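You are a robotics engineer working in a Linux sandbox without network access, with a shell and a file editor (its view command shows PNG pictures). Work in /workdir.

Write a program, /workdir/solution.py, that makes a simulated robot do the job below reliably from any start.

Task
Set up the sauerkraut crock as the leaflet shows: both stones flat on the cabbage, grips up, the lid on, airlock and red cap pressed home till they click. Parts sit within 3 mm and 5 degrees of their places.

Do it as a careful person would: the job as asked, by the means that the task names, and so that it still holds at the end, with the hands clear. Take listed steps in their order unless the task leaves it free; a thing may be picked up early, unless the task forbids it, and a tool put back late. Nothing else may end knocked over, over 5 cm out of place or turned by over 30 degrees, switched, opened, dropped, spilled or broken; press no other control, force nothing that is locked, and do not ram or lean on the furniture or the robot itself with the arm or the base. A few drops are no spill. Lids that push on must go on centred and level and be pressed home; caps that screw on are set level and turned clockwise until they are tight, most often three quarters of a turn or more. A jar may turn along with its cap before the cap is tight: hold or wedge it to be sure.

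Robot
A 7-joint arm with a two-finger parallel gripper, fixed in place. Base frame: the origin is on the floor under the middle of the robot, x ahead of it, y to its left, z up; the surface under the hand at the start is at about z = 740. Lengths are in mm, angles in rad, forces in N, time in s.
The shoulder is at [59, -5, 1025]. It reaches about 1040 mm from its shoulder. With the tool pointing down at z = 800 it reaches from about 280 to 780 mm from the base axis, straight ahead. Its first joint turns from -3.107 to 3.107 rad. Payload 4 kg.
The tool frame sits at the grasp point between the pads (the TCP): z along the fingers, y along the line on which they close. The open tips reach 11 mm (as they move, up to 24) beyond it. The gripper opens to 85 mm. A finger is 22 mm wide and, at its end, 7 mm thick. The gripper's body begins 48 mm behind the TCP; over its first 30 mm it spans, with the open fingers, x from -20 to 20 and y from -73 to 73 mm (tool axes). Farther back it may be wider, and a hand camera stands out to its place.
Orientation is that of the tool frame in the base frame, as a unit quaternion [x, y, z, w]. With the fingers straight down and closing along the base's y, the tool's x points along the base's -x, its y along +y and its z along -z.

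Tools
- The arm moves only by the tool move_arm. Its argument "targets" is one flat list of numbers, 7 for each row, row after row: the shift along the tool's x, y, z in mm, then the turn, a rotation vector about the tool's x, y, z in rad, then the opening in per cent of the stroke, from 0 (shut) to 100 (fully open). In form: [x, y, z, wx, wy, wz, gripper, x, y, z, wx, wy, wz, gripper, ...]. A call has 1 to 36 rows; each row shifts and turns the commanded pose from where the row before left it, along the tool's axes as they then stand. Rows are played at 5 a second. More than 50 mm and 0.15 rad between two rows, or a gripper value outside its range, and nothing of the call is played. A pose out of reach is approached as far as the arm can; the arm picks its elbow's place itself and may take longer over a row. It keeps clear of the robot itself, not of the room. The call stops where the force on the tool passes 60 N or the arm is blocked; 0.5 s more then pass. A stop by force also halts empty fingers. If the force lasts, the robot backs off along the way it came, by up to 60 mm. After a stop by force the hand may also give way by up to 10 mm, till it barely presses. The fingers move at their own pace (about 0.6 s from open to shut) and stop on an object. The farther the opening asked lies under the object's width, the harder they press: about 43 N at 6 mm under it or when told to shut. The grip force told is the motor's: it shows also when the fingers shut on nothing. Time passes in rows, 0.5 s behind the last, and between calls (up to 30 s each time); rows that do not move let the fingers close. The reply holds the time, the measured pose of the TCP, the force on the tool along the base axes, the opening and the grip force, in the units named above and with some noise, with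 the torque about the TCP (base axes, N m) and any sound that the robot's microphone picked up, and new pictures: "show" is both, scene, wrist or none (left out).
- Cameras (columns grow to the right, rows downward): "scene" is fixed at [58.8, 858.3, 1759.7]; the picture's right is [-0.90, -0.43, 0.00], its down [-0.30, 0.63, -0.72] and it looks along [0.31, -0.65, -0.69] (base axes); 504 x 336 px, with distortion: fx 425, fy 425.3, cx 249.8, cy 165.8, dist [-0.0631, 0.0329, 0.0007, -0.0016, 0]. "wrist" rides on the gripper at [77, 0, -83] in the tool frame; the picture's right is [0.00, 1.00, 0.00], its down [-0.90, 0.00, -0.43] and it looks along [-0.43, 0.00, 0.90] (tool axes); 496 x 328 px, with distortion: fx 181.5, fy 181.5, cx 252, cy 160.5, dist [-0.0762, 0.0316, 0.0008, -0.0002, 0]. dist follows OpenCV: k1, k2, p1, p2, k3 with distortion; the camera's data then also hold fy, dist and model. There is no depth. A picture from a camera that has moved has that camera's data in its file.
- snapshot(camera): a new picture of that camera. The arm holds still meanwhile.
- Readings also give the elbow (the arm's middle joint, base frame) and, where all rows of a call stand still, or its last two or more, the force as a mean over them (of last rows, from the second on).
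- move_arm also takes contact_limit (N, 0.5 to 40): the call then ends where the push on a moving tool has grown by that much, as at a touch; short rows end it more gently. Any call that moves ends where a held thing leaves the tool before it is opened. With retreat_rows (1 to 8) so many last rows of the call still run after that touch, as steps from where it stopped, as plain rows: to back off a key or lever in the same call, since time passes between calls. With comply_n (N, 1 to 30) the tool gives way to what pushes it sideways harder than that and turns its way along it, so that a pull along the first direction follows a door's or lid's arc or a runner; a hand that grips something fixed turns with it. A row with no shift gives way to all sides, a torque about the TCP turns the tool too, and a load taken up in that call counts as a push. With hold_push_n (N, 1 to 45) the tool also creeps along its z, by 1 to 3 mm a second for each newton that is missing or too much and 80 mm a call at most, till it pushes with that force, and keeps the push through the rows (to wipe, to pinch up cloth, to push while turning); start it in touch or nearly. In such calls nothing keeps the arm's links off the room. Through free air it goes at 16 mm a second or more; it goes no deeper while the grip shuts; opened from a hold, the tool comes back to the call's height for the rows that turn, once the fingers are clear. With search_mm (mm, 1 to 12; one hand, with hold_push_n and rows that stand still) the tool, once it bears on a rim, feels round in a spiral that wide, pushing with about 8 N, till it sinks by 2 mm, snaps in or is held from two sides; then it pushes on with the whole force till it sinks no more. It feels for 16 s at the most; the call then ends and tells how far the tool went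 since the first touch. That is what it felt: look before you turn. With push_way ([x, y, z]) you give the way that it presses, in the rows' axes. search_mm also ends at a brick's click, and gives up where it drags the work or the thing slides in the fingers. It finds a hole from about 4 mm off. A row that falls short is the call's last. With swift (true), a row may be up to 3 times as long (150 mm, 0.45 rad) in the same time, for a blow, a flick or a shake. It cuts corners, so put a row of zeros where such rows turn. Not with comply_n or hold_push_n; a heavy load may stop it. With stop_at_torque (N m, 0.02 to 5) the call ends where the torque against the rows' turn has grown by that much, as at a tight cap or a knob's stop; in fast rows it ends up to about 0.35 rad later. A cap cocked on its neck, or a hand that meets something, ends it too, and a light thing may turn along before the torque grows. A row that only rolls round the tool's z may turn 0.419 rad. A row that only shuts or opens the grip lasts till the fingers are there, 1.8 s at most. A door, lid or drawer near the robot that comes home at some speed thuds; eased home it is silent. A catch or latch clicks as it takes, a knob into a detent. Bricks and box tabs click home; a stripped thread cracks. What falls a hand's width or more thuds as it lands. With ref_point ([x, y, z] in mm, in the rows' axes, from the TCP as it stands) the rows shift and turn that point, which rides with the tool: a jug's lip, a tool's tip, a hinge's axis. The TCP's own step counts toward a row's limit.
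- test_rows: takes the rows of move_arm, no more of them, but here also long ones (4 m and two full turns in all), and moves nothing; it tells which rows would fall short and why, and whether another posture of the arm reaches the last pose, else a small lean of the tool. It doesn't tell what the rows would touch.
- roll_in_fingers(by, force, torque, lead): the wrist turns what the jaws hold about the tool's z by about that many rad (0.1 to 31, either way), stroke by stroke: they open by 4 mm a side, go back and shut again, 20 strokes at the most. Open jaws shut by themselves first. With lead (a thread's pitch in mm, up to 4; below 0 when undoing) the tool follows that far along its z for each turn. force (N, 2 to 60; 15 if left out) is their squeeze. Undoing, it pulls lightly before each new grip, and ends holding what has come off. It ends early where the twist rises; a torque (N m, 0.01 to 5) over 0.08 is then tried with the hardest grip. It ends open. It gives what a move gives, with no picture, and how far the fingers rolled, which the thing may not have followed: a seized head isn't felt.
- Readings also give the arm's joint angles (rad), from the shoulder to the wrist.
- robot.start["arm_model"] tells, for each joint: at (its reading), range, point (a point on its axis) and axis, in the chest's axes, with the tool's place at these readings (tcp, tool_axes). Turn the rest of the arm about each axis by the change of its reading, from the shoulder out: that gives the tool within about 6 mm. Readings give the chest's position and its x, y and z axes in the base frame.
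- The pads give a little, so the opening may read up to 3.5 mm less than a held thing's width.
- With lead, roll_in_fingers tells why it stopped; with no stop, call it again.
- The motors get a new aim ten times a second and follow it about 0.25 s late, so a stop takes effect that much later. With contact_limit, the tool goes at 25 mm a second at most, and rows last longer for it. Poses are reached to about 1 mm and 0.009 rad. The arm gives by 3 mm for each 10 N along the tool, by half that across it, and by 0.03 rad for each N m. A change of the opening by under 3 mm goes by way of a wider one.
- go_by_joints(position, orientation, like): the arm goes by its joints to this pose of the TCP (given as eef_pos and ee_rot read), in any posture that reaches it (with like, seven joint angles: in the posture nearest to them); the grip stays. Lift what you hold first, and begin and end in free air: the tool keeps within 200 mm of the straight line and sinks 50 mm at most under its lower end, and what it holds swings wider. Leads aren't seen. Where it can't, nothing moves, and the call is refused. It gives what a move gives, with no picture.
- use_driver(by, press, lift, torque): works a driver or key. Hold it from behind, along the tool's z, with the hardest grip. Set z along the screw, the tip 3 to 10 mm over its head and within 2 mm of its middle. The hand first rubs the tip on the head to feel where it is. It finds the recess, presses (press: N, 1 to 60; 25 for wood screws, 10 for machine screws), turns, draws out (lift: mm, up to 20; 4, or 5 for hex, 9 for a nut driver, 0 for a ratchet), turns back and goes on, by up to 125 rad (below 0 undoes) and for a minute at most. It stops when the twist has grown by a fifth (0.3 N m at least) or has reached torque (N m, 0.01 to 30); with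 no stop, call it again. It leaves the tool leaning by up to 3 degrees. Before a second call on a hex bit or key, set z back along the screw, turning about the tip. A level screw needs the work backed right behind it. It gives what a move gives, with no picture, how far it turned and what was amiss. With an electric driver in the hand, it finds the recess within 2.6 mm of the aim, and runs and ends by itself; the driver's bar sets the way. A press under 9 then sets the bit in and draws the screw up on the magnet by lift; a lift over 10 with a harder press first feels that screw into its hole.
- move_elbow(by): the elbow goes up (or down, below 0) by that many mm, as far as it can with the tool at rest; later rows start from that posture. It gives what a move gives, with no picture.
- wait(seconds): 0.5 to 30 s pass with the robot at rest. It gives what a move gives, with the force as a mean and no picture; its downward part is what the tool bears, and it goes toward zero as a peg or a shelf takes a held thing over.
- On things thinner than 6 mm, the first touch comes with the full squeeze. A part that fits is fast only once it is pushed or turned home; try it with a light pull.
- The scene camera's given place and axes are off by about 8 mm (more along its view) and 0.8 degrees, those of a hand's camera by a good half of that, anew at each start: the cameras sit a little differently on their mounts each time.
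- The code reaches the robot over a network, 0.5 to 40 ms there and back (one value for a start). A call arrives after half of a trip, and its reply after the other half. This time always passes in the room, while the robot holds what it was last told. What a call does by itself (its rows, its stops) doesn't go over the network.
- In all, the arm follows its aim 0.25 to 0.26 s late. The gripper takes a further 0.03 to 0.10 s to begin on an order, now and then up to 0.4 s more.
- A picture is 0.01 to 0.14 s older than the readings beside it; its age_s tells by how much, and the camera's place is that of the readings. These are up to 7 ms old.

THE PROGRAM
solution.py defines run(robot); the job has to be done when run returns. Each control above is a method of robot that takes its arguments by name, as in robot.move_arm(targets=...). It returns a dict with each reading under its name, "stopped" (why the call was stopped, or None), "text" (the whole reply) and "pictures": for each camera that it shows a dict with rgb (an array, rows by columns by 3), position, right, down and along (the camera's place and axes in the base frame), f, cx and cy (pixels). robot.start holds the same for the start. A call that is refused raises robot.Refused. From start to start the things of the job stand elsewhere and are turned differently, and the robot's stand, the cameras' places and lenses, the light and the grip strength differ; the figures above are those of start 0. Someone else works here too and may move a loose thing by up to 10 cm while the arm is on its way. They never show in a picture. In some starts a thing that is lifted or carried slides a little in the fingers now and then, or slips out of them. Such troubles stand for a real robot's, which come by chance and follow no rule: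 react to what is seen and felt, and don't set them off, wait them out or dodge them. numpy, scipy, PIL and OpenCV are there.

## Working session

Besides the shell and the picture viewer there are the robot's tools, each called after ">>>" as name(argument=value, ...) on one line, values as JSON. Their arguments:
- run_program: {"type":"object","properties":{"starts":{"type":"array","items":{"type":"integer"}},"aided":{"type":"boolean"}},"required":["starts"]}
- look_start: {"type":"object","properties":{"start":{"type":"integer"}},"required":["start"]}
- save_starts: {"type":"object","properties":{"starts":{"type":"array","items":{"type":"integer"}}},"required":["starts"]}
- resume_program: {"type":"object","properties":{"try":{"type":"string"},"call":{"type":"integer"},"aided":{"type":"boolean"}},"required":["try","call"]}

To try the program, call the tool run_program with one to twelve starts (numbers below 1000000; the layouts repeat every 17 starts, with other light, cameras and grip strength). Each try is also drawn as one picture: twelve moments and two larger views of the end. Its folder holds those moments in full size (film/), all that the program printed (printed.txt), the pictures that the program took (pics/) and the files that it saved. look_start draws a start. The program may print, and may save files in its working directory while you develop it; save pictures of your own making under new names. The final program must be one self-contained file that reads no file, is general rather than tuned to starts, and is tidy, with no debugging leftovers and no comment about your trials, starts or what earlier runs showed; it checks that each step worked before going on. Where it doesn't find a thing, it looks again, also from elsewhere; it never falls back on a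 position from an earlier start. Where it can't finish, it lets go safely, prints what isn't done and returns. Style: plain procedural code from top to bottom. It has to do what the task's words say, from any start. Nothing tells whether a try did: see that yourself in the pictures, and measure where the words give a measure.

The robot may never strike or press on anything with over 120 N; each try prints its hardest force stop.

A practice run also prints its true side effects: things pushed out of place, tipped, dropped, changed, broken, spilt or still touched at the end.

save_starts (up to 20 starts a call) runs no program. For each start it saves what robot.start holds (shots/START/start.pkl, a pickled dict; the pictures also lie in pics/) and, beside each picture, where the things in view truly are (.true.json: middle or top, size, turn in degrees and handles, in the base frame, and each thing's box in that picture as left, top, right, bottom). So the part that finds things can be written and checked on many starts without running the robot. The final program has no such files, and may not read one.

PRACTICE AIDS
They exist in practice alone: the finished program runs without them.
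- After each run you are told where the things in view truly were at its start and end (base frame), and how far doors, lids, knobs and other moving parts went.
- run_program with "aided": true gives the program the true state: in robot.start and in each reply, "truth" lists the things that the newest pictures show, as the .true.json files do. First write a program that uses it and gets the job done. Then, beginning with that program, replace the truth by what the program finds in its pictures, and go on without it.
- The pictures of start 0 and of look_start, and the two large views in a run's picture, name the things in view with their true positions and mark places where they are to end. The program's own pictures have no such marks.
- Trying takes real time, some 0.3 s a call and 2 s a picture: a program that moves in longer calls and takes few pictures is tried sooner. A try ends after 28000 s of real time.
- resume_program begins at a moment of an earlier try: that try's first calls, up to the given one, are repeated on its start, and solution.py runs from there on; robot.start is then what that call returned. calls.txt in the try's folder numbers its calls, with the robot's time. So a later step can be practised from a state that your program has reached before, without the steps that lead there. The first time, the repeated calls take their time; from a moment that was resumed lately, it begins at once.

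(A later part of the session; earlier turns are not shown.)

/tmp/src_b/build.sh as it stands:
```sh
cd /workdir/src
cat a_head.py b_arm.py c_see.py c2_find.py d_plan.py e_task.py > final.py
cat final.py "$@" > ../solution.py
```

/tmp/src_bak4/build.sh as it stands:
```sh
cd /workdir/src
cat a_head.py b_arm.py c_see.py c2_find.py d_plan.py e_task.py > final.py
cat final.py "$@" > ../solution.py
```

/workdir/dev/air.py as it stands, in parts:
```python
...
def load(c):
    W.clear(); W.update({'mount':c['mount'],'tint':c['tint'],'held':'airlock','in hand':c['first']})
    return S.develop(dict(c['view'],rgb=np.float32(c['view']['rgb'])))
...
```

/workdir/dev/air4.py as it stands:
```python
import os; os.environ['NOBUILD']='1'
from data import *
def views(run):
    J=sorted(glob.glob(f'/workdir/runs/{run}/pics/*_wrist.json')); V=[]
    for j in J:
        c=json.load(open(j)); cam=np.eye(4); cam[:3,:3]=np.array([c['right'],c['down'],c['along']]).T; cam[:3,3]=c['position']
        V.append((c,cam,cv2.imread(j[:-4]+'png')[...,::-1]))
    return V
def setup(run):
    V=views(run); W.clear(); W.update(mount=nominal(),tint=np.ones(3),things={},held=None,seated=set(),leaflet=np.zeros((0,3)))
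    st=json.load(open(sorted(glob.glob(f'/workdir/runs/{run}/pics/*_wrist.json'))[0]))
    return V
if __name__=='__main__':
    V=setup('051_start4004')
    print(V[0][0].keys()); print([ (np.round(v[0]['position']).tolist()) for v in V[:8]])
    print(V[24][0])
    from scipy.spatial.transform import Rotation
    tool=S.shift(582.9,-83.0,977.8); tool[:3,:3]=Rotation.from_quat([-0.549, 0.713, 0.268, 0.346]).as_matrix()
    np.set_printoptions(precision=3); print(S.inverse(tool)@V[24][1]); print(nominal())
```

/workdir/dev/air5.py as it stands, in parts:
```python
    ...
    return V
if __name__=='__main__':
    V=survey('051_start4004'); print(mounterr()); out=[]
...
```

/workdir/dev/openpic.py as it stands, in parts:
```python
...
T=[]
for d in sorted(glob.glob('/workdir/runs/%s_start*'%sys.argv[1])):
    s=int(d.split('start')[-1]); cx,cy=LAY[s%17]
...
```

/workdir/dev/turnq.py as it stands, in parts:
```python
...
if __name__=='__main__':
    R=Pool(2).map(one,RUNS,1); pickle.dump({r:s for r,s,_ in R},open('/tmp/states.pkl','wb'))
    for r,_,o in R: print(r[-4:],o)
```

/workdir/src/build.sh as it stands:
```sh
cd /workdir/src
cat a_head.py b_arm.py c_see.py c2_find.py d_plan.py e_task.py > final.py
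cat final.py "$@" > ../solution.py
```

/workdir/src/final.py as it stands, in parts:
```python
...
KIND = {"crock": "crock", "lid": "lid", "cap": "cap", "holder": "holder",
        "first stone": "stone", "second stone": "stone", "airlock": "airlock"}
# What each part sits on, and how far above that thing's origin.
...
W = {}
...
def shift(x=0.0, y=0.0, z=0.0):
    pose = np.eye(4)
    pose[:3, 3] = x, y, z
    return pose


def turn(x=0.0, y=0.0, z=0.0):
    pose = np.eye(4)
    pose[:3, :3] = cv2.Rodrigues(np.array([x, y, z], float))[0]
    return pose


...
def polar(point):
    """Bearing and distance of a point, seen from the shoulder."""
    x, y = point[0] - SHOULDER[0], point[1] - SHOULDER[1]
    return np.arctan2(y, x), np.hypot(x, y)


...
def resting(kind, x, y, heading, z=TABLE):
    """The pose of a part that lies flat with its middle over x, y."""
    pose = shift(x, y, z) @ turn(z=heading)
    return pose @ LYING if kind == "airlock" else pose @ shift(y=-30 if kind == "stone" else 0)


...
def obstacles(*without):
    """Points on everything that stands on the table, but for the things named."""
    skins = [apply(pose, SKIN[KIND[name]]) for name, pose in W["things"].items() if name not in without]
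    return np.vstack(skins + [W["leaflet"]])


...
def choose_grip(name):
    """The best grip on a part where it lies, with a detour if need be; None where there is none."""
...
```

>>> run_program(starts=[7004,7002,7003,7005,7009,7012,7013,7017], aided=true)

```text
start 7004: the program ran to its end; ended at 543 s after 251 calls; force stops 0; side effects: none; picture: runs/059_start7004/film.png
truly, at the start (base frame, mm): stoneware crock middle [408.0, -87.0, 804.0], turned -78.0 degrees; weighting stone middle [527.0, 129.0, 758.0], turned -166.0 degrees; weighting stone middle [584.0, -80.0, 758.0], turned 14.0 degrees; crock lid middle [696.0, 79.0, 758.0], turned -97.0 degrees; airlock middle [507.0, 333.0, 756.0], turned 151.0 degrees; red airlock cap middle [715.0, -89.0, 746.0], turned 89.0 degrees
truly, at the end (base frame, mm): stoneware crock middle [408.0, -87.0, 804.0], turned -78.0 degrees; crock lid middle [407.0, -86.0, 879.0], turned -116.0 degrees; airlock middle [407.0, -86.0, 917.0], turned 30.0 degrees; red airlock cap middle [407.0, -86.0, 956.0], turned 11.0 degrees; leaflet middle [912.0, -25.0, 873.0], turned -87.0 degrees
turn-over; held None | spoiled: upside down False level True | turn-over; held None | spoiled: upside down True level True | turn-over; held None | The crock is set up.

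start 7002: the program ran to its end; ended at 693 s after 322 calls; force stops 0; side effects: none; picture: runs/059_start7002/film.png
truly, at the start (base frame, mm): stoneware crock middle [521.0, 307.0, 804.0], turned -42.0 degrees; weighting stone middle [411.0, 509.0, 758.0], turned 131.0 degrees; weighting stone middle [701.0, 194.0, 758.0], turned -12.0 degrees; crock lid middle [557.0, 574.0, 758.0], turned -36.0 degrees; airlock middle [298.0, 463.0, 756.0], turned -62.0 degrees; red airlock cap middle [732.0, 328.0, 746.0], turned -153.0 degrees
truly, at the end (base frame, mm): stoneware crock middle [521.0, 307.0, 804.0], turned -42.0 degrees; crock lid middle [522.0, 307.0, 879.0], turned -42.0 degrees; airlock middle [522.0, 307.0, 917.0], turned 45.0 degrees; red airlock cap middle [522.0, 307.0, 956.0], turned 174.0 degrees
turn-over; held None | spoiled: upside down False level True | turn-over; held None | spoiled: upside down False level True | turn-over; held None | spoiled: upside down False level True | turn-over; held None | The crock is set up.

start 7003: the program ran to its end; ended at 686 s after 311 calls; force stops 0; side effects: none; picture: runs/059_start7003/film.png
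truly, at the start (base frame, mm): stoneware crock middle [473.0, -172.0, 804.0], turned 72.0 degrees; weighting stone middle [664.0, -190.0, 758.0], turned -72.0 degrees; weighting stone middle [643.0, -420.0, 758.0], turned 132.0 degrees; crock lid middle [698.0, 54.0, 758.0], turned -93.0 degrees; airlock middle [664.0, 211.0, 756.0], turned -4.0 degrees; red airlock cap middle [815.0, -166.0, 746.0], turned 45.0 degrees; airlock holder middle [600.0, 195.0, 756.0], turned -90.0 degrees
truly, at the end (base frame, mm): stoneware crock middle [473.0, -172.0, 804.0], turned 72.0 degrees; crock lid middle [474.0, -173.0, 879.0], turned -123.0 degrees; airlock middle [474.0, -173.0, 917.0], turned 151.0 degrees; red airlock cap middle [474.0, -173.0, 956.0], turned -4.0 degrees
turn-over; held None | spoiled: upside down False level True | turn-over; held None | spoiled: upside down False level True | turn-over; held None | spoiled: upside down False level True | turn-over; held None | The crock is set up.

start 7005: the program ran to its end; ended at 691 s after 316 calls; force stops 0; side effects: none; picture: runs/059_start7005/film.png
truly, at the start (base frame, mm): stoneware crock middle [626.0, -247.0, 804.0], turned -70.0 degrees; weighting stone middle [740.0, 200.0, 758.0], turned -76.0 degrees; weighting stone middle [624.0, -418.0, 758.0], turned -37.0 degrees; crock lid middle [602.0, -1.0, 758.0], turned -135.0 degrees; airlock middle [434.0, 17.0, 756.0], turned 124.0 degrees; red airlock cap middle [402.0, -220.0, 746.0], turned -87.0 degrees
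truly, at the end (base frame, mm): stoneware crock middle [626.0, -247.0, 804.0], turned -70.0 degrees; crock lid middle [625.0, -245.0, 879.0], turned 178.0 degrees; airlock middle [625.0, -245.0, 917.0], turned 69.0 degrees; red airlock cap middle [625.0, -245.0, 956.0], turned 162.0 degrees; leaflet middle [857.0, -248.0, 873.0], turned -85.0 degrees
turn-over; held None | spoiled: upside down False level True | turn-over; held None | spoiled: upside down False level True | turn-over; held None | spoiled: upside down False level True | turn-over; held None | The crock is set up.

start 7009: the program ran to its end; ended at 725 s after 326 calls; force stops 0; side effects: none; picture: runs/059_start7009/film.png
truly, at the start (base frame, mm): stoneware crock middle [664.0, -126.0, 804.0], turned -6.0 degrees; weighting stone middle [457.0, 213.0, 758.0], turned -105.0 degrees; weighting stone middle [463.0, -259.0, 758.0], turned 115.0 degrees; crock lid middle [668.0, 69.0, 758.0], turned -1.0 degrees; airlock middle [776.0, 217.0, 756.0], turned -142.0 degrees; red airlock cap middle [800.0, -117.0, 746.0], turned 145.0 degrees
truly, at the end (base frame, mm): stoneware crock middle [664.0, -126.0, 804.0], turned -6.0 degrees; crock lid middle [663.0, -126.0, 879.0], turned -16.0 degrees; airlock middle [663.0, -126.0, 917.0], turned -104.0 degrees; red airlock cap middle [663.0, -126.0, 956.0], turned -149.0 degrees
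turn-over; held None | spoiled: upside down False level True | turn-over; held None | spoiled: upside down False level True | turn-over; held None | spoiled: upside down False level True | turn-over; held None | The crock is set up.

start 7012: the program ran to its end; ended at 711 s after 331 calls; force stops 0; side effects: none; picture: runs/059_start7012/film.png
truly, at the start (base frame, mm): stoneware crock middle [538.0, 478.0, 804.0], turned -44.0 degrees; weighting stone middle [352.0, 426.0, 758.0], turned 132.0 degrees; weighting stone middle [675.0, 246.0, 758.0], turned 29.0 degrees; crock lid middle [494.0, 716.0, 758.0], turned -44.0 degrees; airlock middle [353.0, 637.0, 756.0], turned -144.0 degrees; red airlock cap middle [696.0, 519.0, 746.0], turned -110.0 degrees; airlock holder middle [315.0, 603.0, 756.0], turned -54.0 degrees
truly, at the end (base frame, mm): stoneware crock middle [538.0, 478.0, 804.0], turned -44.0 degrees; crock lid middle [540.0, 479.0, 879.0], turned -32.0 degrees; airlock middle [540.0, 479.0, 917.0], turned -177.0 degrees; red airlock cap middle [540.0, 479.0, 956.0], turned -80.0 degrees; airlock holder middle [314.0, 603.0, 756.0], turned -53.0 degrees
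turn-over; held None | spoiled: upside down False level True | turn-over; held None | spoiled: upside down False level True | turn-over; held None | spoiled: upside down False level True | turn-over; held None | The crock is set up.

start 7013: the program ran to its end; ended at 701 s after 323 calls; force stops 0; side effects: none; picture: runs/059_start7013/film.png
truly, at the start (base frame, mm): stoneware crock middle [584.0, -77.0, 804.0], turned 100.0 degrees; weighting stone middle [754.0, 100.0, 758.0], turned -31.0 degrees; weighting stone middle [756.0, -200.0, 758.0], turned 56.0 degrees; crock lid middle [764.0, 322.0, 758.0], turned -22.0 degrees; airlock middle [505.0, 308.0, 756.0], turned -179.0 degrees; red airlock cap middle [586.0, -221.0, 746.0], turned -61.0 degrees
truly, at the end (base frame, mm): stoneware crock middle [584.0, -77.0, 804.0], turned 100.0 degrees; crock lid middle [584.0, -78.0, 879.0], turned -82.0 degrees; airlock middle [584.0, -78.0, 917.0], turned -28.0 degrees; red airlock cap middle [584.0, -78.0, 956.0], turned 59.0 degrees
turn-over; held None | spoiled: upside down False level True | turn-over; held None | spoiled: upside down False level True | turn-over; held None | spoiled: upside down False level True | The crock is set up.

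start 7017: the program ran to its end; ended at 761 s after 343 calls; force stops 0; side effects: none; picture: runs/059_start7017/film.png
truly, at the start (base frame, mm): stoneware crock middle [186.0, 613.0, 804.0], turned -174.0 degrees; weighting stone middle [80.0, 398.0, 758.0], turned 51.0 degrees; weighting stone middle [365.0, 495.0, 758.0], turned 162.0 degrees; crock lid middle [-66.0, 709.0, 758.0], turned -81.0 degrees; airlock middle [68.0, 540.0, 756.0], turned 1.0 degrees; red airlock cap middle [395.0, 746.0, 746.0], turned 6.0 degrees
truly, at the end (base frame, mm): stoneware crock middle [186.0, 613.0, 804.0], turned -174.0 degrees; crock lid middle [184.0, 613.0, 879.0], turned -141.0 degrees; airlock middle [184.0, 613.0, 917.0], turned -130.0 degrees; red airlock cap middle [184.0, 613.0, 956.0], turned 35.0 degrees
turn-over; held None | spoiled: upside down False level True | turn-over; held None | spoiled: upside down False level True | turn-over; held None | spoiled: upside down False level True | turn-over; held None | The crock is set up.
```

```bash
cd /workdir && sh src/build.sh && cmp solution.py /tmp/final_unaided_g.py && echo restored
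```

```text
restored
```

```bash
cd /workdir && cat > dev/endpic.py <<'EOF'
# the last look down on the finished crock in each try
import json,glob,os,sys,numpy as np,cv2
T=[]
for n in sys.argv[1:]:
  for d in sorted(glob.glob('/workdir/runs/%s_start*'%n)):
    J=sorted(glob.glob(d+'/pics/*_wrist.png')); im=cv2.imread(J[-2]).astype(np.float32)
    red=cv2.blur(((im[...,2]-im[...,1])/(im.mean(2)+10)>0.9).astype(np.float32)*im[...,2],(15,15)); red[:40]=0
    y,x=np.unravel_index(red.argmax(),red.shape)
    t=cv2.warpAffine(im,np.array([[1.5,0,60-1.5*x],[0,1.5,60-1.5*y]]),(120,120),flags=cv2.INTER_CUBIC).clip(0,255).astype(np.uint8)
    cv2.putText(t,d.split('start')[-1],(3,12),0,0.42,(255,255,0),1); T.append(t)
while len(T)%12 and len(T)>12: T.append(T[0]*0)
cv2.imwrite('/workdir/viz/end.png',np.vstack([np.hstack(T[i:i+12]) for i in range(0,len(T),12)]))
EOF
python dev/endpic.py 059
```

```text
(no output)
```

View /workdir/viz/end.png

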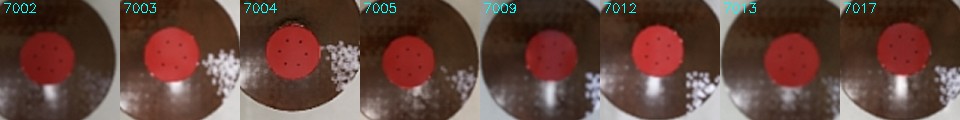

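```bash
cd /workdir/dev && cat > cover.py <<'EOF'
from air5 import *
from multiprocessing import Pool
ST=pickle.load(open('/tmp/states.pkl','rb'))
def one(job):
    run,case,seed=job; rng=np.random.default_rng(seed); st=ST[run]
    W.clear(); W.update(st); W['things']=dict(st['things']); W.update(held=None,seated=set(),split=S.polar(st['things']['crock'][:3,3])[0])
    name={'edge':'cap'}.get(case,case); order=list(S.SEAT)
    for n in order[order.index(name):]: W['things'].pop(n)
    c=W['things']['crock'][:3,3]; pts=S.obstacles(); size={'cap':22,'airlock':45,'lid':76,'first stone':62}[name]
    for _ in range(999):
        xy=c[:2]+rng.normal(0,160,2)
        if (W['table']@(*xy,1)).max()<-40 and np.linalg.norm(pts[:,:2]-xy,axis=1).min()>size and np.linalg.norm(xy-c[:2])>76+size and S.polar(xy)[1]<860:
            behind=len(W['leaflet']) and S.polar(xy)[1]>S.polar(W['leaflet'][np.linalg.norm(W['leaflet'][:,:2]-xy,axis=1).argmin()])[1]
            if not behind: break
    h=rng.uniform(0,6.28)
    W['things'][name]=S.shift(*xy,740)@S.turn(z=h)@S.ON_EDGE if case=='edge' else S.resting(S.KIND[name],*xy,h)
    g=S.choose_grip(name)
    return case,g is not None,round(S.polar(xy)[1]),round(float(np.linalg.norm(xy-c[:2])))
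if __name__=='__main__':
    J=[(r,c,hash((i,k))%99999) for c in ('cap','edge','airlock','lid','first stone') for i,r in enumerate(ST) for k in range(3)]
    R=Pool(2).map(one,J,1)
    for c in ('cap','edge','airlock','lid','first stone'):
        Q=[r for r in R if r[0]==c]; print(c,sum(r[1] for r in Q),'of',len(Q),'none at (radius, from crock):',[r[2:] for r in Q if not r[1]])
EOF
time OMP_NUM_THREADS=1 OPENBLAS_NUM_THREADS=1 python cover.py
```

```text
cap 50 of 51 none at (radius, from crock): [(697, 99)]
edge 28 of 51 none at (radius, from crock): [(728, 148), (777, 151), (775, 227), (571, 108), (682, 117), (697, 99), (497, 182), (508, 162), (729, 222), (571, 206), (276, 294), (581, 194), (660, 126), (787, 347), (742, 137), (565, 133), (731, 236), (389, 231), (722, 191), (535, 155), (684, 247), (644, 206), (662, 324)]
airlock 50 of 51 none at (radius, from crock): [(742, 137)]
lid 51 of 51 none at (radius, from crock): []
first stone 51 of 51 none at (radius, from crock): []
real	5m2.433s
user	9m52.357s
sys	0m6.842s
```

```bash
cd /workdir && cmp solution.py /tmp/final_unaided_g.py && echo same; awk 'length>120' solution.py | wc -l; grep -n -i -E "truth|shim|open\(|pickle|import os" solution.py; grep -n "print(" solution.py; diff /tmp/final_unaided_f.py solution.py
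```

```text
same
0
1546:    print("Not in place: " + ", ".join(undone) if undone else "The crock is set up.")
1202c1202
<     for spot in free_spots("cap")[:60:4]:
---
>     for spot in free_spots("cap")[::3]:
1204,1205c1204,1205
<             grip, flat, _ = quarter_turns(spot, heading)[0]
<             tools = [flat @ turn(y=angle) @ grip for angle in np.linspace(0, np.pi / 2, 5)]
---
>             grip, flat, on_edge = quarter_turns(spot, heading)[0]
>             tools = [blend(flat, on_edge @ turn(y=np.pi / 2), share) @ grip for share in np.linspace(0, 1, 5)]
```

>>> run_program(starts=[8001,8002,8003,8004,8005,8006,8007,8008,8009,8010,8011,8012])

```text
start 8001: the program ran to its end; ended at 327 s after 158 calls; force stops 0; side effects: none; picture: runs/060_start8001/film.png
truly, at the start (base frame, mm): stoneware crock middle [560.0, 288.0, 804.0], turned -129.0 degrees; weighting stone middle [338.0, 409.0, 758.0], turned -118.0 degrees; weighting stone middle [723.0, 433.0, 758.0], turned 109.0 degrees; crock lid middle [467.0, 593.0, 758.0], turned 52.0 degrees; airlock middle [226.0, 686.0, 756.0], turned 108.0 degrees; red airlock cap middle [578.0, 466.0, 746.0], turned 148.0 degrees
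truly, at the end (base frame, mm): stoneware crock middle [560.0, 288.0, 804.0], turned -129.0 degrees; crock lid middle [559.0, 289.0, 879.0], turned 22.0 degrees; airlock middle [559.0, 289.0, 917.0], turned 51.0 degrees; red airlock cap middle [559.0, 289.0, 956.0], turned 133.0 degrees
The crock is set up.

start 8002: the program ran to its end; ended at 322 s after 161 calls; force stops 0; side effects: none; picture: runs/060_start8002/film.png
truly, at the start (base frame, mm): stoneware crock middle [538.0, 418.0, 804.0], turned 152.0 degrees; weighting stone middle [367.0, 493.0, 758.0], turned -149.0 degrees; weighting stone middle [609.0, 243.0, 758.0], turned -129.0 degrees; crock lid middle [511.0, 678.0, 758.0], turned -42.0 degrees; airlock middle [235.0, 488.0, 756.0], turned 34.0 degrees; red airlock cap middle [710.0, 373.0, 746.0], turned -73.0 degrees; airlock holder middle [228.0, 592.0, 756.0], turned -50.0 degrees
truly, at the end (base frame, mm): stoneware crock middle [538.0, 418.0, 804.0], turned 152.0 degrees; crock lid middle [537.0, 417.0, 879.0], turned -61.0 degrees; airlock middle [537.0, 417.0, 917.0], turned -88.0 degrees; red airlock cap middle [537.0, 417.0, 956.0], turned -59.0 degrees; airlock holder middle [228.0, 592.0, 756.0], turned -50.0 degrees
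The crock is set up.

start 8003: the program ran to its end; ended at 297 s after 140 calls; force stops 0; side effects: none; picture: runs/060_start8003/film.png
truly, at the start (base frame, mm): stoneware crock middle [186.0, 613.0, 804.0], turned -174.0 degrees; weighting stone middle [80.0, 398.0, 758.0], turned 51.0 degrees; weighting stone middle [365.0, 495.0, 758.0], turned 162.0 degrees; crock lid middle [-66.0, 709.0, 758.0], turned -81.0 degrees; airlock middle [68.0, 540.0, 756.0], turned 1.0 degrees; red airlock cap middle [395.0, 746.0, 746.0], turned 6.0 degrees
truly, at the end (base frame, mm): stoneware crock middle [186.0, 613.0, 804.0], turned -174.0 degrees; crock lid middle [185.0, 612.0, 879.0], turned -142.0 degrees; airlock middle [185.0, 612.0, 917.0], turned -120.0 degrees; red airlock cap middle [185.0, 612.0, 956.0], turned 21.0 degrees
The crock is set up.

start 8004: the program ran to its end; ended at 353 s after 176 calls; force stops 0; side effects: none; picture: runs/060_start8004/film.png
truly, at the start (base frame, mm): stoneware crock middle [625.0, -84.0, 804.0], turned 99.0 degrees; weighting stone middle [574.0, 115.0, 758.0], turned 2.0 degrees; weighting stone middle [493.0, -309.0, 758.0], turned 98.0 degrees; crock lid middle [743.0, 193.0, 758.0], turned -90.0 degrees; airlock middle [725.0, 364.0, 756.0], turned 97.0 degrees; red airlock cap middle [744.0, 70.0, 746.0], turned -109.0 degrees
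truly, at the end (base frame, mm): stoneware crock middle [625.0, -84.0, 804.0], turned 99.0 degrees; crock lid middle [623.0, -85.0, 879.0], turned -122.0 degrees; airlock middle [623.0, -85.0, 917.0], turned 159.0 degrees; red airlock cap middle [623.0, -85.0, 956.0], turned -121.0 degrees
The crock is set up.

start 8005: the program ran to its end; ended at 323 s after 154 calls; force stops 0; side effects: none; picture: runs/060_start8005/film.png
truly, at the start (base frame, mm): stoneware crock middle [521.0, 307.0, 804.0], turned -42.0 degrees; weighting stone middle [411.0, 509.0, 758.0], turned 131.0 degrees; weighting stone middle [701.0, 194.0, 758.0], turned -12.0 degrees; crock lid middle [557.0, 574.0, 758.0], turned -36.0 degrees; airlock middle [298.0, 463.0, 756.0], turned -62.0 degrees; red airlock cap middle [732.0, 328.0, 746.0], turned -153.0 degrees
truly, at the end (base frame, mm): stoneware crock middle [521.0, 307.0, 804.0], turned -42.0 degrees; crock lid middle [521.0, 306.0, 879.0], turned -50.0 degrees; airlock middle [521.0, 306.0, 917.0], turned 43.0 degrees; red airlock cap middle [521.0, 306.0, 956.0], turned -153.0 degrees; airlock holder middle [321.0, 598.0, 756.0], turned -45.0 degrees
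The crock is set up.

start 8006: the program ran to its end; ended at 324 s after 157 calls; force stops 0; side effects: none; picture: runs/060_start8006/film.png
truly, at the start (base frame, mm): stoneware crock middle [473.0, -172.0, 804.0], turned 72.0 degrees; weighting stone middle [664.0, -190.0, 758.0], turned -72.0 degrees; weighting stone middle [643.0, -419.0, 758.0], turned 132.0 degrees; crock lid middle [698.0, 55.0, 758.0], turned -93.0 degrees; airlock middle [664.0, 211.0, 756.0], turned -4.0 degrees; red airlock cap middle [815.0, -166.0, 746.0], turned 45.0 degrees
truly, at the end (base frame, mm): stoneware crock middle [473.0, -172.0, 804.0], turned 72.0 degrees; crock lid middle [474.0, -172.0, 879.0], turned -124.0 degrees; airlock middle [474.0, -172.0, 917.0], turned 150.0 degrees; red airlock cap middle [474.0, -172.0, 956.0], turned 29.0 degrees
The crock is set up.

start 8007: the program ran to its end; ended at 328 s after 153 calls; force stops 0; side effects: none; picture: runs/060_start8007/film.png
truly, at the start (base frame, mm): stoneware crock middle [408.0, -87.0, 804.0], turned -78.0 degrees; weighting stone middle [527.0, 129.0, 758.0], turned -166.0 degrees; weighting stone middle [584.0, -80.0, 758.0], turned 14.0 degrees; crock lid middle [696.0, 79.0, 758.0], turned -97.0 degrees; airlock middle [507.0, 333.0, 756.0], turned 151.0 degrees; red airlock cap middle [715.0, -89.0, 746.0], turned 89.0 degrees; airlock holder middle [440.0, 295.0, 756.0], turned -87.0 degrees
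truly, at the end (base frame, mm): stoneware crock middle [408.0, -87.0, 804.0], turned -78.0 degrees; crock lid middle [408.0, -89.0, 879.0], turned -68.0 degrees; airlock middle [408.0, -89.0, 917.0], turned 21.0 degrees; red airlock cap middle [408.0, -89.0, 956.0], turned 88.0 degrees; leaflet middle [912.0, -25.0, 873.0], turned -87.0 degrees
The crock is set up.

start 8008: the program ran to its end; ended at 297 s after 144 calls; force stops 0; side effects: none; picture: runs/060_start8008/film.png
truly, at the start (base frame, mm): stoneware crock middle [626.0, -247.0, 804.0], turned -70.0 degrees; weighting stone middle [740.0, 200.0, 758.0], turned -76.0 degrees; weighting stone middle [624.0, -418.0, 758.0], turned -37.0 degrees; crock lid middle [602.0, -2.0, 758.0], turned -135.0 degrees; airlock middle [434.0, 17.0, 756.0], turned 124.0 degrees; red airlock cap middle [402.0, -220.0, 746.0], turned -87.0 degrees; airlock holder middle [550.0, 195.0, 756.0], turned -90.0 degrees
truly, at the end (base frame, mm): stoneware crock middle [626.0, -247.0, 804.0], turned -70.0 degrees; crock lid middle [625.0, -247.0, 879.0], turned -166.0 degrees; airlock middle [625.0, -247.0, 917.0], turned 133.0 degrees; red airlock cap middle [625.0, -247.0, 956.0], turned -176.0 degrees; airlock holder middle [550.0, 195.0, 756.0], turned -90.0 degrees; leaflet middle [857.0, -248.0, 873.0], turned -85.0 degrees
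The crock is set up.

start 8009: the program ran to its end; ended at 329 s after 169 calls; force stops 0; side effects: none; picture: runs/060_start8009/film.png
truly, at the start (base frame, mm): stoneware crock middle [703.0, -37.0, 804.0], turned 89.0 degrees; weighting stone middle [519.0, 150.0, 758.0], turned 43.0 degrees; weighting stone middle [718.0, -196.0, 758.0], turned 68.0 degrees; crock lid middle [735.0, 206.0, 758.0], turned -90.0 degrees; airlock middle [517.0, 386.0, 756.0], turned 27.0 degrees; red airlock cap middle [583.0, -87.0, 746.0], turned 25.0 degrees; airlock holder middle [600.0, 345.0, 756.0], turned -90.0 degrees
truly, at the end (base frame, mm): stoneware crock middle [703.0, -37.0, 804.0], turned 89.0 degrees; crock lid middle [703.0, -38.0, 879.0], turned -106.0 degrees; airlock middle [703.0, -38.0, 917.0], turned 166.0 degrees; red airlock cap middle [703.0, -38.0, 956.0], turned -20.0 degrees; airlock holder middle [600.0, 345.0, 756.0], turned -90.0 degrees
The crock is set up.

start 8010: the program ran to its end; ended at 321 s after 155 calls; force stops 0; side effects: none; picture: runs/060_start8010/film.png
truly, at the start (base frame, mm): stoneware crock middle [656.0, -176.0, 804.0], turned 5.0 degrees; weighting stone middle [488.0, -35.0, 758.0], turned 6.0 degrees; weighting stone middle [413.0, -288.0, 758.0], turned -158.0 degrees; crock lid middle [694.0, 41.0, 758.0], turned -104.0 degrees; airlock middle [532.0, 84.0, 756.0], turned -105.0 degrees; red airlock cap middle [730.0, -312.0, 746.0], turned 79.0 degrees; airlock holder middle [600.0, 195.0, 756.0], turned -90.0 degrees
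truly, at the end (base frame, mm): stoneware crock middle [656.0, -176.0, 804.0], turned 5.0 degrees; crock lid middle [658.0, -176.0, 879.0], turned -120.0 degrees; airlock middle [658.0, -176.0, 917.0], turned 147.0 degrees; red airlock cap middle [658.0, -176.0, 956.0], turned 90.0 degrees; airlock holder middle [600.0, 195.0, 756.0], turned -90.0 degrees
The crock is set up.

start 8011: the program ran to its end; ended at 349 s after 168 calls; force stops 0; side effects: none; picture: runs/060_start8011/film.png
truly, at the start (base frame, mm): stoneware crock middle [662.0, -17.0, 804.0], turned 83.0 degrees; weighting stone middle [408.0, 182.0, 758.0], turned 16.0 degrees; weighting stone middle [515.0, -207.0, 758.0], turned -97.0 degrees; crock lid middle [734.0, 319.0, 758.0], turned 92.0 degrees; airlock middle [562.0, 152.0, 756.0], turned -49.0 degrees; red airlock cap middle [466.0, -32.0, 746.0], turned -95.0 degrees; airlock holder middle [550.0, 345.0, 756.0], turned -90.0 degrees
truly, at the end (base frame, mm): stoneware crock middle [662.0, -17.0, 804.0], turned 83.0 degrees; crock lid middle [663.0, -16.0, 879.0], turned 63.0 degrees; airlock middle [663.0, -16.0, 917.0], turned 166.0 degrees; red airlock cap middle [663.0, -16.0, 956.0], turned 175.0 degrees; airlock holder middle [550.0, 345.0, 756.0], turned -90.0 degrees
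The crock is set up.

start 8012: the program ran to its end; ended at 353 s after 162 calls; force stops 0; side effects: none; picture: runs/060_start8012/film.png
truly, at the start (base frame, mm): stoneware crock middle [664.0, -126.0, 804.0], turned -6.0 degrees; weighting stone middle [457.0, 213.0, 758.0], turned -105.0 degrees; weighting stone middle [463.0, -259.0, 758.0], turned 115.0 degrees; crock lid middle [668.0, 69.0, 758.0], turned -1.0 degrees; airlock middle [776.0, 217.0, 756.0], turned -142.0 degrees; red airlock cap middle [800.0, -117.0, 746.0], turned 145.0 degrees; airlock holder middle [655.0, 276.0, 756.0], turned -75.0 degrees
truly, at the end (base frame, mm): stoneware crock middle [664.0, -126.0, 804.0], turned -6.0 degrees; crock lid middle [664.0, -125.0, 879.0], turned -15.0 degrees; airlock middle [664.0, -125.0, 917.0], turned -76.0 degrees; red airlock cap middle [664.0, -125.0, 956.0], turned 160.0 degrees; airlock holder middle [655.0, 276.0, 756.0], turned -75.0 degrees
The crock is set up.
```

```bash
cd /workdir && cmp solution.py /tmp/final_unaided_g.py && echo same; ls runs | tail -2
```

```text
same
060_start8011
060_start8012
```

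>>> run_program(starts=[8013,8014,8015,8016,8017,9001,9003,9006,9007,9010,9012,9015])

```text
start 8013: the program ran to its end; ended at 433 s after 219 calls; force stops 0; side effects: none; picture: runs/061_start8013/film.png
truly, at the start (base frame, mm): stoneware crock middle [664.0, -145.0, 804.0], turned 158.0 degrees; weighting stone middle [435.0, -43.0, 758.0], turned -164.0 degrees; weighting stone middle [743.0, -357.0, 758.0], turned 66.0 degrees; crock lid middle [701.0, 89.0, 758.0], turned -86.0 degrees; airlock middle [527.0, 206.0, 756.0], turned 131.0 degrees; red airlock cap middle [472.0, -296.0, 746.0], turned -1.0 degrees; airlock holder middle [565.0, 144.0, 756.0], turned -93.0 degrees
truly, at the end (base frame, mm): stoneware crock middle [664.0, -145.0, 804.0], turned 158.0 degrees; crock lid middle [662.0, -144.0, 879.0], turned -116.0 degrees; airlock middle [662.0, -144.0, 917.0], turned -16.0 degrees; red airlock cap middle [662.0, -144.0, 956.0], turned -16.0 degrees; airlock holder middle [565.0, 144.0, 756.0], turned -93.0 degrees
The crock is set up.

start 8014: the program ran to its end; ended at 454 s after 212 calls; force stops 0; side effects: none; picture: runs/061_start8014/film.png
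truly, at the start (base frame, mm): stoneware crock middle [708.0, -128.0, 804.0], turned -119.0 degrees; weighting stone middle [458.0, -43.0, 758.0], turned 47.0 degrees; weighting stone middle [524.0, -242.0, 758.0], turned 129.0 degrees; crock lid middle [525.0, 133.0, 758.0], turned -18.0 degrees; airlock middle [797.0, 192.0, 756.0], turned 113.0 degrees; red airlock cap middle [768.0, -323.0, 746.0], turned 55.0 degrees
truly, at the end (base frame, mm): stoneware crock middle [708.0, -128.0, 804.0], turned -119.0 degrees; crock lid middle [708.0, -129.0, 879.0], turned -87.0 degrees; airlock middle [708.0, -129.0, 917.0], turned 65.0 degrees; red airlock cap middle [708.0, -129.0, 956.0], turned 62.0 degrees; airlock holder middle [687.0, 164.0, 756.0], turned -55.0 degrees
The crock is set up.

start 8015: the program ran to its end; ended at 334 s after 151 calls; force stops 0; side effects: none; picture: runs/061_start8015/film.png
truly, at the start (base frame, mm): stoneware crock middle [538.0, 478.0, 804.0], turned -44.0 degrees; weighting stone middle [352.0, 426.0, 758.0], turned 132.0 degrees; weighting stone middle [675.0, 246.0, 758.0], turned 29.0 degrees; crock lid middle [494.0, 716.0, 758.0], turned -44.0 degrees; airlock middle [353.0, 637.0, 756.0], turned -144.0 degrees; red airlock cap middle [696.0, 519.0, 746.0], turned -110.0 degrees
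truly, at the end (base frame, mm): stoneware crock middle [538.0, 478.0, 804.0], turned -44.0 degrees; crock lid middle [538.0, 479.0, 879.0], turned -32.0 degrees; airlock middle [538.0, 479.0, 917.0], turned 29.0 degrees; red airlock cap middle [538.0, 479.0, 956.0], turned -111.0 degrees; airlock holder middle [314.0, 603.0, 756.0], turned -54.0 degrees
The crock is set up.

start 8016: the program ran to its end; ended at 333 s after 162 calls; force stops 0; side effects: none; picture: runs/061_start8016/film.png
truly, at the start (base frame, mm): stoneware crock middle [584.0, -77.0, 804.0], turned 100.0 degrees; weighting stone middle [754.0, 100.0, 758.0], turned -31.0 degrees; weighting stone middle [756.0, -200.0, 758.0], turned 56.0 degrees; crock lid middle [764.0, 322.0, 758.0], turned -22.0 degrees; airlock middle [505.0, 308.0, 756.0], turned -179.0 degrees; red airlock cap middle [586.0, -221.0, 746.0], turned -61.0 degrees; airlock holder middle [600.0, 345.0, 756.0], turned -90.0 degrees
truly, at the end (base frame, mm): stoneware crock middle [584.0, -77.0, 804.0], turned 100.0 degrees; crock lid middle [583.0, -77.0, 879.0], turned -77.0 degrees; airlock middle [583.0, -77.0, 917.0], turned 164.0 degrees; red airlock cap middle [583.0, -77.0, 956.0], turned -31.0 degrees; airlock holder middle [600.0, 345.0, 756.0], turned -90.0 degrees
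The crock is set up.

start 8017: the program ran to its end; ended at 302 s after 146 calls; force stops 0; side effects: none; picture: runs/061_start8017/film.png
truly, at the start (base frame, mm): stoneware crock middle [608.0, 65.0, 804.0], turned 87.0 degrees; weighting stone middle [482.0, 240.0, 758.0], turned -165.0 degrees; weighting stone middle [693.0, -189.0, 758.0], turned 14.0 degrees; crock lid middle [676.0, 251.0, 758.0], turned 11.0 degrees; airlock middle [505.0, 527.0, 756.0], turned -83.0 degrees; red airlock cap middle [521.0, -82.0, 746.0], turned -76.0 degrees
truly, at the end (base frame, mm): stoneware crock middle [608.0, 65.0, 804.0], turned 87.0 degrees; crock lid middle [606.0, 65.0, 879.0], turned -2.0 degrees; airlock middle [606.0, 65.0, 917.0], turned 18.0 degrees; red airlock cap middle [606.0, 65.0, 956.0], turned -3.0 degrees
The crock is set up.

start 9001: the program ran to its end; ended at 334 s after 159 calls; force stops 0; side effects: none; picture: runs/061_start9001/film.png
truly, at the start (base frame, mm): stoneware crock middle [538.0, 478.0, 804.0], turned -44.0 degrees; weighting stone middle [352.0, 426.0, 758.0], turned 132.0 degrees; weighting stone middle [675.0, 246.0, 758.0], turned 29.0 degrees; crock lid middle [494.0, 716.0, 758.0], turned -44.0 degrees; airlock middle [353.0, 637.0, 756.0], turned -144.0 degrees; red airlock cap middle [696.0, 519.0, 746.0], turned -110.0 degrees
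truly, at the end (base frame, mm): stoneware crock middle [538.0, 478.0, 804.0], turned -44.0 degrees; crock lid middle [537.0, 478.0, 879.0], turned -32.0 degrees; airlock middle [537.0, 478.0, 917.0], turned 35.0 degrees; red airlock cap middle [537.0, 478.0, 956.0], turned -88.0 degrees
The crock is set up.

start 9003: the program ran to its end; ended at 302 s after 154 calls; force stops 0; side effects: none; picture: runs/061_start9003/film.png
truly, at the start (base frame, mm): stoneware crock middle [608.0, 65.0, 804.0], turned 87.0 degrees; weighting stone middle [482.0, 240.0, 758.0], turned -165.0 degrees; weighting stone middle [693.0, -189.0, 758.0], turned 14.0 degrees; crock lid middle [676.0, 251.0, 758.0], turned 11.0 degrees; airlock middle [505.0, 527.0, 756.0], turned -83.0 degrees; red airlock cap middle [521.0, -82.0, 746.0], turned -76.0 degrees
truly, at the end (base frame, mm): stoneware crock middle [608.0, 65.0, 804.0], turned 87.0 degrees; crock lid middle [606.0, 66.0, 879.0], turned -3.0 degrees; airlock middle [606.0, 66.0, 917.0], turned -170.0 degrees; red airlock cap middle [606.0, 66.0, 956.0], turned 1.0 degrees
The crock is set up.

start 9006: the program ran to its end; ended at 337 s after 169 calls; force stops 0; side effects: none; picture: runs/061_start9006/film.png
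truly, at the start (base frame, mm): stoneware crock middle [186.0, 613.0, 804.0], turned -174.0 degrees; weighting stone middle [80.0, 398.0, 758.0], turned 51.0 degrees; weighting stone middle [365.0, 495.0, 758.0], turned 162.0 degrees; crock lid middle [-66.0, 709.0, 758.0], turned -81.0 degrees; airlock middle [68.0, 540.0, 756.0], turned 1.0 degrees; red airlock cap middle [395.0, 746.0, 746.0], turned 6.0 degrees
truly, at the end (base frame, mm): stoneware crock middle [186.0, 613.0, 804.0], turned -174.0 degrees; crock lid middle [185.0, 612.0, 879.0], turned -141.0 degrees; airlock middle [185.0, 612.0, 917.0], turned -111.0 degrees; red airlock cap middle [185.0, 612.0, 956.0], turned 26.0 degrees
The crock is set up.

start 9007: the program ran to its end; ended at 378 s after 193 calls; force stops 0; side effects: none; picture: runs/061_start9007/film.png
truly, at the start (base frame, mm): stoneware crock middle [625.0, -84.0, 804.0], turned 99.0 degrees; weighting stone middle [574.0, 115.0, 758.0], turned 2.0 degrees; weighting stone middle [493.0, -309.0, 758.0], turned 98.0 degrees; crock lid middle [743.0, 193.0, 758.0], turned -90.0 degrees; airlock middle [725.0, 364.0, 756.0], turned 97.0 degrees; red airlock cap middle [744.0, 70.0, 746.0], turned -109.0 degrees
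truly, at the end (base frame, mm): stoneware crock middle [625.0, -84.0, 804.0], turned 99.0 degrees; crock lid middle [625.0, -83.0, 879.0], turned -123.0 degrees; airlock middle [625.0, -83.0, 917.0], turned -173.0 degrees; red airlock cap middle [625.0, -83.0, 956.0], turned -123.0 degrees
The crock is set up.

start 9010: the program ran to its end; ended at 356 s after 166 calls; force stops 0; side effects: none; picture: runs/061_start9010/film.png
truly, at the start (base frame, mm): stoneware crock middle [408.0, -87.0, 804.0], turned -78.0 degrees; weighting stone middle [527.0, 129.0, 758.0], turned -166.0 degrees; weighting stone middle [584.0, -80.0, 758.0], turned 14.0 degrees; crock lid middle [696.0, 79.0, 758.0], turned -97.0 degrees; airlock middle [507.0, 333.0, 756.0], turned 151.0 degrees; red airlock cap middle [715.0, -89.0, 746.0], turned 89.0 degrees; airlock holder middle [440.0, 295.0, 756.0], turned -87.0 degrees; leaflet middle [912.0, -25.0, 873.0], turned -87.0 degrees
truly, at the end (base frame, mm): stoneware crock middle [408.0, -87.0, 804.0], turned -78.0 degrees; crock lid middle [408.0, -87.0, 879.0], turned -68.0 degrees; airlock middle [408.0, -87.0, 917.0], turned -14.0 degrees; red airlock cap middle [408.0, -87.0, 956.0], turned 88.0 degrees; airlock holder middle [440.0, 295.0, 756.0], turned -87.0 degrees
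The crock is set up.

start 9012: the program ran to its end; ended at 310 s after 148 calls; force stops 0; side effects: none; picture: runs/061_start9012/film.png
truly, at the start (base frame, mm): stoneware crock middle [703.0, -37.0, 804.0], turned 89.0 degrees; weighting stone middle [519.0, 150.0, 758.0], turned 43.0 degrees; weighting stone middle [718.0, -196.0, 758.0], turned 68.0 degrees; crock lid middle [735.0, 206.0, 758.0], turned -90.0 degrees; airlock middle [517.0, 386.0, 756.0], turned 27.0 degrees; red airlock cap middle [583.0, -87.0, 746.0], turned 25.0 degrees; airlock holder middle [600.0, 345.0, 756.0], turned -90.0 degrees
truly, at the end (base frame, mm): stoneware crock middle [703.0, -37.0, 804.0], turned 89.0 degrees; crock lid middle [704.0, -37.0, 879.0], turned -108.0 degrees; airlock middle [704.0, -37.0, 917.0], turned 166.0 degrees; red airlock cap middle [704.0, -37.0, 956.0], turned -65.0 degrees; airlock holder middle [600.0, 345.0, 756.0], turned -90.0 degrees
The crock is set up.

start 9015: the program ran to its end; ended at 351 s after 165 calls; force stops 0; side effects: none; picture: runs/061_start9015/film.png
truly, at the start (base frame, mm): stoneware crock middle [664.0, -126.0, 804.0], turned -6.0 degrees; weighting stone middle [457.0, 213.0, 758.0], turned -105.0 degrees; weighting stone middle [463.0, -259.0, 758.0], turned 115.0 degrees; crock lid middle [668.0, 69.0, 758.0], turned -1.0 degrees; airlock middle [776.0, 217.0, 756.0], turned -142.0 degrees; red airlock cap middle [800.0, -117.0, 746.0], turned 145.0 degrees
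truly, at the end (base frame, mm): stoneware crock middle [664.0, -126.0, 804.0], turned -6.0 degrees; crock lid middle [663.0, -126.0, 879.0], turned -16.0 degrees; airlock middle [663.0, -126.0, 917.0], turned -79.0 degrees; red airlock cap middle [663.0, -126.0, 956.0], turned 160.0 degrees
The crock is set up.
```

```bash
cd /workdir && for n in 060 061; do NOBUILD=1 python dev/openpic.py $n | sed 's/open k.*| //'; done; python dev/endpic.py 060 061; python - <<'EOF'
import cv2,numpy as np
T=[]
for n in ('060','061'):
    im=cv2.imread(f'/workdir/viz/open_{n}.png')
    T+=[cv2.resize(im[r*240:(r+1)*240,c*240:(c+1)*240],(180,180),interpolation=cv2.INTER_AREA) for r in range(3) for c in range(4)]
top=np.vstack([np.hstack(T[i:i+8]) for i in range(0,24,8)])
cv2.imwrite('/workdir/viz/z.png',np.vstack([top,cv2.imread('/workdir/viz/end.png')]))
EOF
cmp solution.py /tmp/final_unaided_g.py && echo same
```

```text
8001 7_938 8_869 9C1028 10C1058 11_962 12_891 13C1050 14C1059 15C1058 16C1058 17_953 18_882 19C1065 20C1087 21_938 22_868 23_913 24_1088 25_950 26_879 27S986 28C1150 29_933 30_862 31C1105 32C1153 33C1171
8002 7_937 8_869 9C1028 10C1057 11_938 12_866 13C1024 14C1033 15C1059 16C1058 17C1058 18_960 19_890 20C1072 21C1086 22_949 23_881 24S972 25C1148 26_932 27_862 28C1106 29C1104 30C1152 31_1171
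8003 7_938 8_868 9C1026 10C1058 11_938 12_867 13C1026 14C1058 15C1058 16C1058 17_952 18_882 19C1063 20C1086 21_919 22_849 23_894 24_1088 25_951 26_881 27S970 28C1149 29_941 30_870 31C1115 32C1153 33_1171
8004 7_936 8_868 9C1025 10C1058 11C1016 12C1025 13C1059 14_939 15_869 16C1027 17C1058 18C1058 19C1059 20_952 21_883 22C1063 23C1087 24_939 25_869 26_913 27_1088 28_950 29_879 30S985 31C1150 32_932 33_862 34C1105 35C1152 36C1170
8005 7_937 8_867 9C1025 10C1057 11_938 12_868 13C1024 14C1056 15C1058 16C1058 17_950 18_882 19C1063 20C1087 21_951 22_880 23S970 24C1150 25_933 26_863 27C1108 28C1152 29_1170
8006 7_954 8_884 9C1042 10C1058 11_937 12_868 13C1027 14C1058 15C1058 16C1058 17_950 18_882 19C1065 20C1086 21_934 22_864 23_909 24_1087 25_949 26_879 27S985 28C1149 29_941 30_871 31C1116 32C1152 33C1170
8007 7_938 8_868 9C1026 10C1048 11_938 12_868 13C1027 14C1049 15C1049 16C1049 17_945 18_876 19C1057 20C1080 21_918 22_848 23_891 24_1087 25_949 26_880 27S989 28C1141 29_934 30_864 31C1108 32C1145 33_1170
8008 7_955 8_884 9C1041 10C1058 11_939 12_870 13C1028 14C1058 15C1058 16C1058 17_946 18_956 19_944 20_876 21C1057 22C1089 23_951 24_881 25S971 26C1150 27_934 28_863 29C1106 30C1153 31_1170
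8009 7_938 8_868 9C1025 10C1058 11_938 12_868 13C1024 14C1059 15C1058 16C1059 17_952 18_880 19C1061 20C1085 21_949 22_881 23S968 24C1149 25_947 26_878 27C1121 28C1154 29_1170
8010 7_938 8_869 9C1028 10C1058 11_938 12_869 13C1028 14C1058 15C1058 16C1058 17_952 18_881 19_951 20_952 21_881 22C1061 23C1087 24_919 25_850 26_896 27_1087 28_949 29_879 30S986 31C1149 32_932 33_862 34C1106 35C1153 36_1171
8011 7_938 8_868 9C1028 10C1060 11_939 12_868 13C1026 14C1059 15C1059 16C1058 17_952 18_884 19C1064 20C1086 21_920 22_849 23_893 24_1086 25_952 26_879 27S985 28C1150 29_932 30_862 31C1106 32C1153 33_1171
8012 7_937 8_867 9C1026 10C1059 11_937 12_868 13_938 14_939 15_869 16C1026 17C1058 18C1058 19C1058 20_950 21_882 22C1061 23C1088 24_949 25_879 26_924 27_1088 28_950 29_878 30S985 31C1148 32_926 33_856 34C1100 35C1154 36_1171
8013 7_938 8_868 9C1026 10C1058 11_951 12_881 13_1057 14_952 15_880 16C1038 17C1058 18C1058 19C1058 20_952 21_881 22C1062 23C1088 24_919 25_850 26_896 27_897 28_894 29_896 30_896 31_1086 32_920 33_849 34_893 35_1086 36_949 37_878 38S984 39C1149 40_926 41_856 42C1101 43C1152 44_1171
8014 7_940 8_866 9C1023 10C1059 11_938 12_868 13C1025 14C1058 15C1058 16C1058 17_946 18_877 19C1059 20C1087 21_939 22_868 23_912 24_1088 25_951 26_881 27_1086 28_948 29_878 30_1086 31_948 32_879 33_1087 34_951 35_879 36_1089 37_951 38_879 39S985 40C1150 41_942 42_870 43C1114 44C1153 45_1171
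8015 7_953 8_883 9C1042 10C1058 11_937 12_865 13C1023 14C1058 15C1058 16C1058 17_968 18_898 19C1078 20C1088 21_931 22_862 23_905 24_1087 25_951 26_881 27_1088 28_951 29_880 30S980 31C1150 32_940 33_871 34C1116 35C1153 36_1170
8016 7_937 8_868 9C1026 10C1058 11_951 12_882 13C1041 14C1058 15C1058 16C1059 17_961 18_891 19_1059 20_960 21_891 22_1058 23_960 24_891 25_1058 26_962 27_891 28C1073 29C1087 30_951 31_881 32S969 33C1149 34_926 35_856 36C1101 37C1153 38_1171
8017 7_937 8_868 9C1025 10C1058 11_937 12_868 13C1025 14C1059 15C1059 16C1058 17_951 18_883 19C1063 20C1087 21_949 22_1087 23_948 24_878 25S986 26C1150 27_927 28_857 29C1102 30C1099 31C1152 32C1171
9001 7_938 8_868 9C1025 10C1058 11_953 12_885 13C1044 14C1058 15C1058 16C1057 17_967 18_897 19C1077 20C1088 21_931 22_862 23_909 24_1087 25_949 26_880 27S987 28C1150 29_941 30_948 31_940 32_871 33C1116 34C1153 35_1171
9003 7_937 8_869 9C1027 10C1059 11_938 12_868 13C1024 14C1059 15C1058 16C1058 17_952 18_881 19C1061 20C1087 21_951 22_881 23S985 24C1147 25_924 26_858 27C1106 28C1153 29C1169
9006 7_936 8_869 9C1028 10C1059 11_938 12_868 13_1058 14_938 15_868 16C1024 17C1057 18C1058 19C1059 20_954 21_881 22C1062 23C1088 24_920 25_850 26_896 27_1087 28_950 29_880 30S968 31C1149 32_942 33_871 34C1116 35C1153 36_1173
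9007 7_938 8_868 9_939 10_939 11_939 12_868 13C1027 14C1058 15_938 16_867 17C1024 18C1057 19C1058 20C1058 21_952 22_882 23C1063 24C1087 25_940 26_870 27_916 28_1087 29_951 30_880 31S986 32C1150 33_931 34_862 35C1107 36C1106 37C1153 38C1170
9010 7_1163 8_1163 9_1173 10_1175 11_1174 12C1164 13_936 14_867 15C1026 16C1049 17_938 18_868 19C1027 20C1049 21C1049 22C1049 23_944 24_876 25C1057 26C1079 27_920 28_850 29_894 30_1087 31_949 32_880 33S986 34C1141 35_934 36_862 37C1106 38C1144 39_1170
9012 7_939 8_867 9_938 10_939 11_869 12C1026 13C1059 14_938 15_867 16C1024 17C1058 18C1058 19C1058 20_952 21_880 22C1060 23C1087 24_951 25_880 26S969 27C1150 28_942 29_871 30C1115 31C1153 32_1169
9015 7_937 8_869 9C1026 10C1058 11_938 12_868 13C1025 14C1058 15C1058 16C1057 17_952 18_881 19C1061 20C1086 21_948 22_878 23_922 24_1087 25_949 26_880 27S985 28C1150 29_926 30_856 31C1100 32C1153 33_1174
same
```

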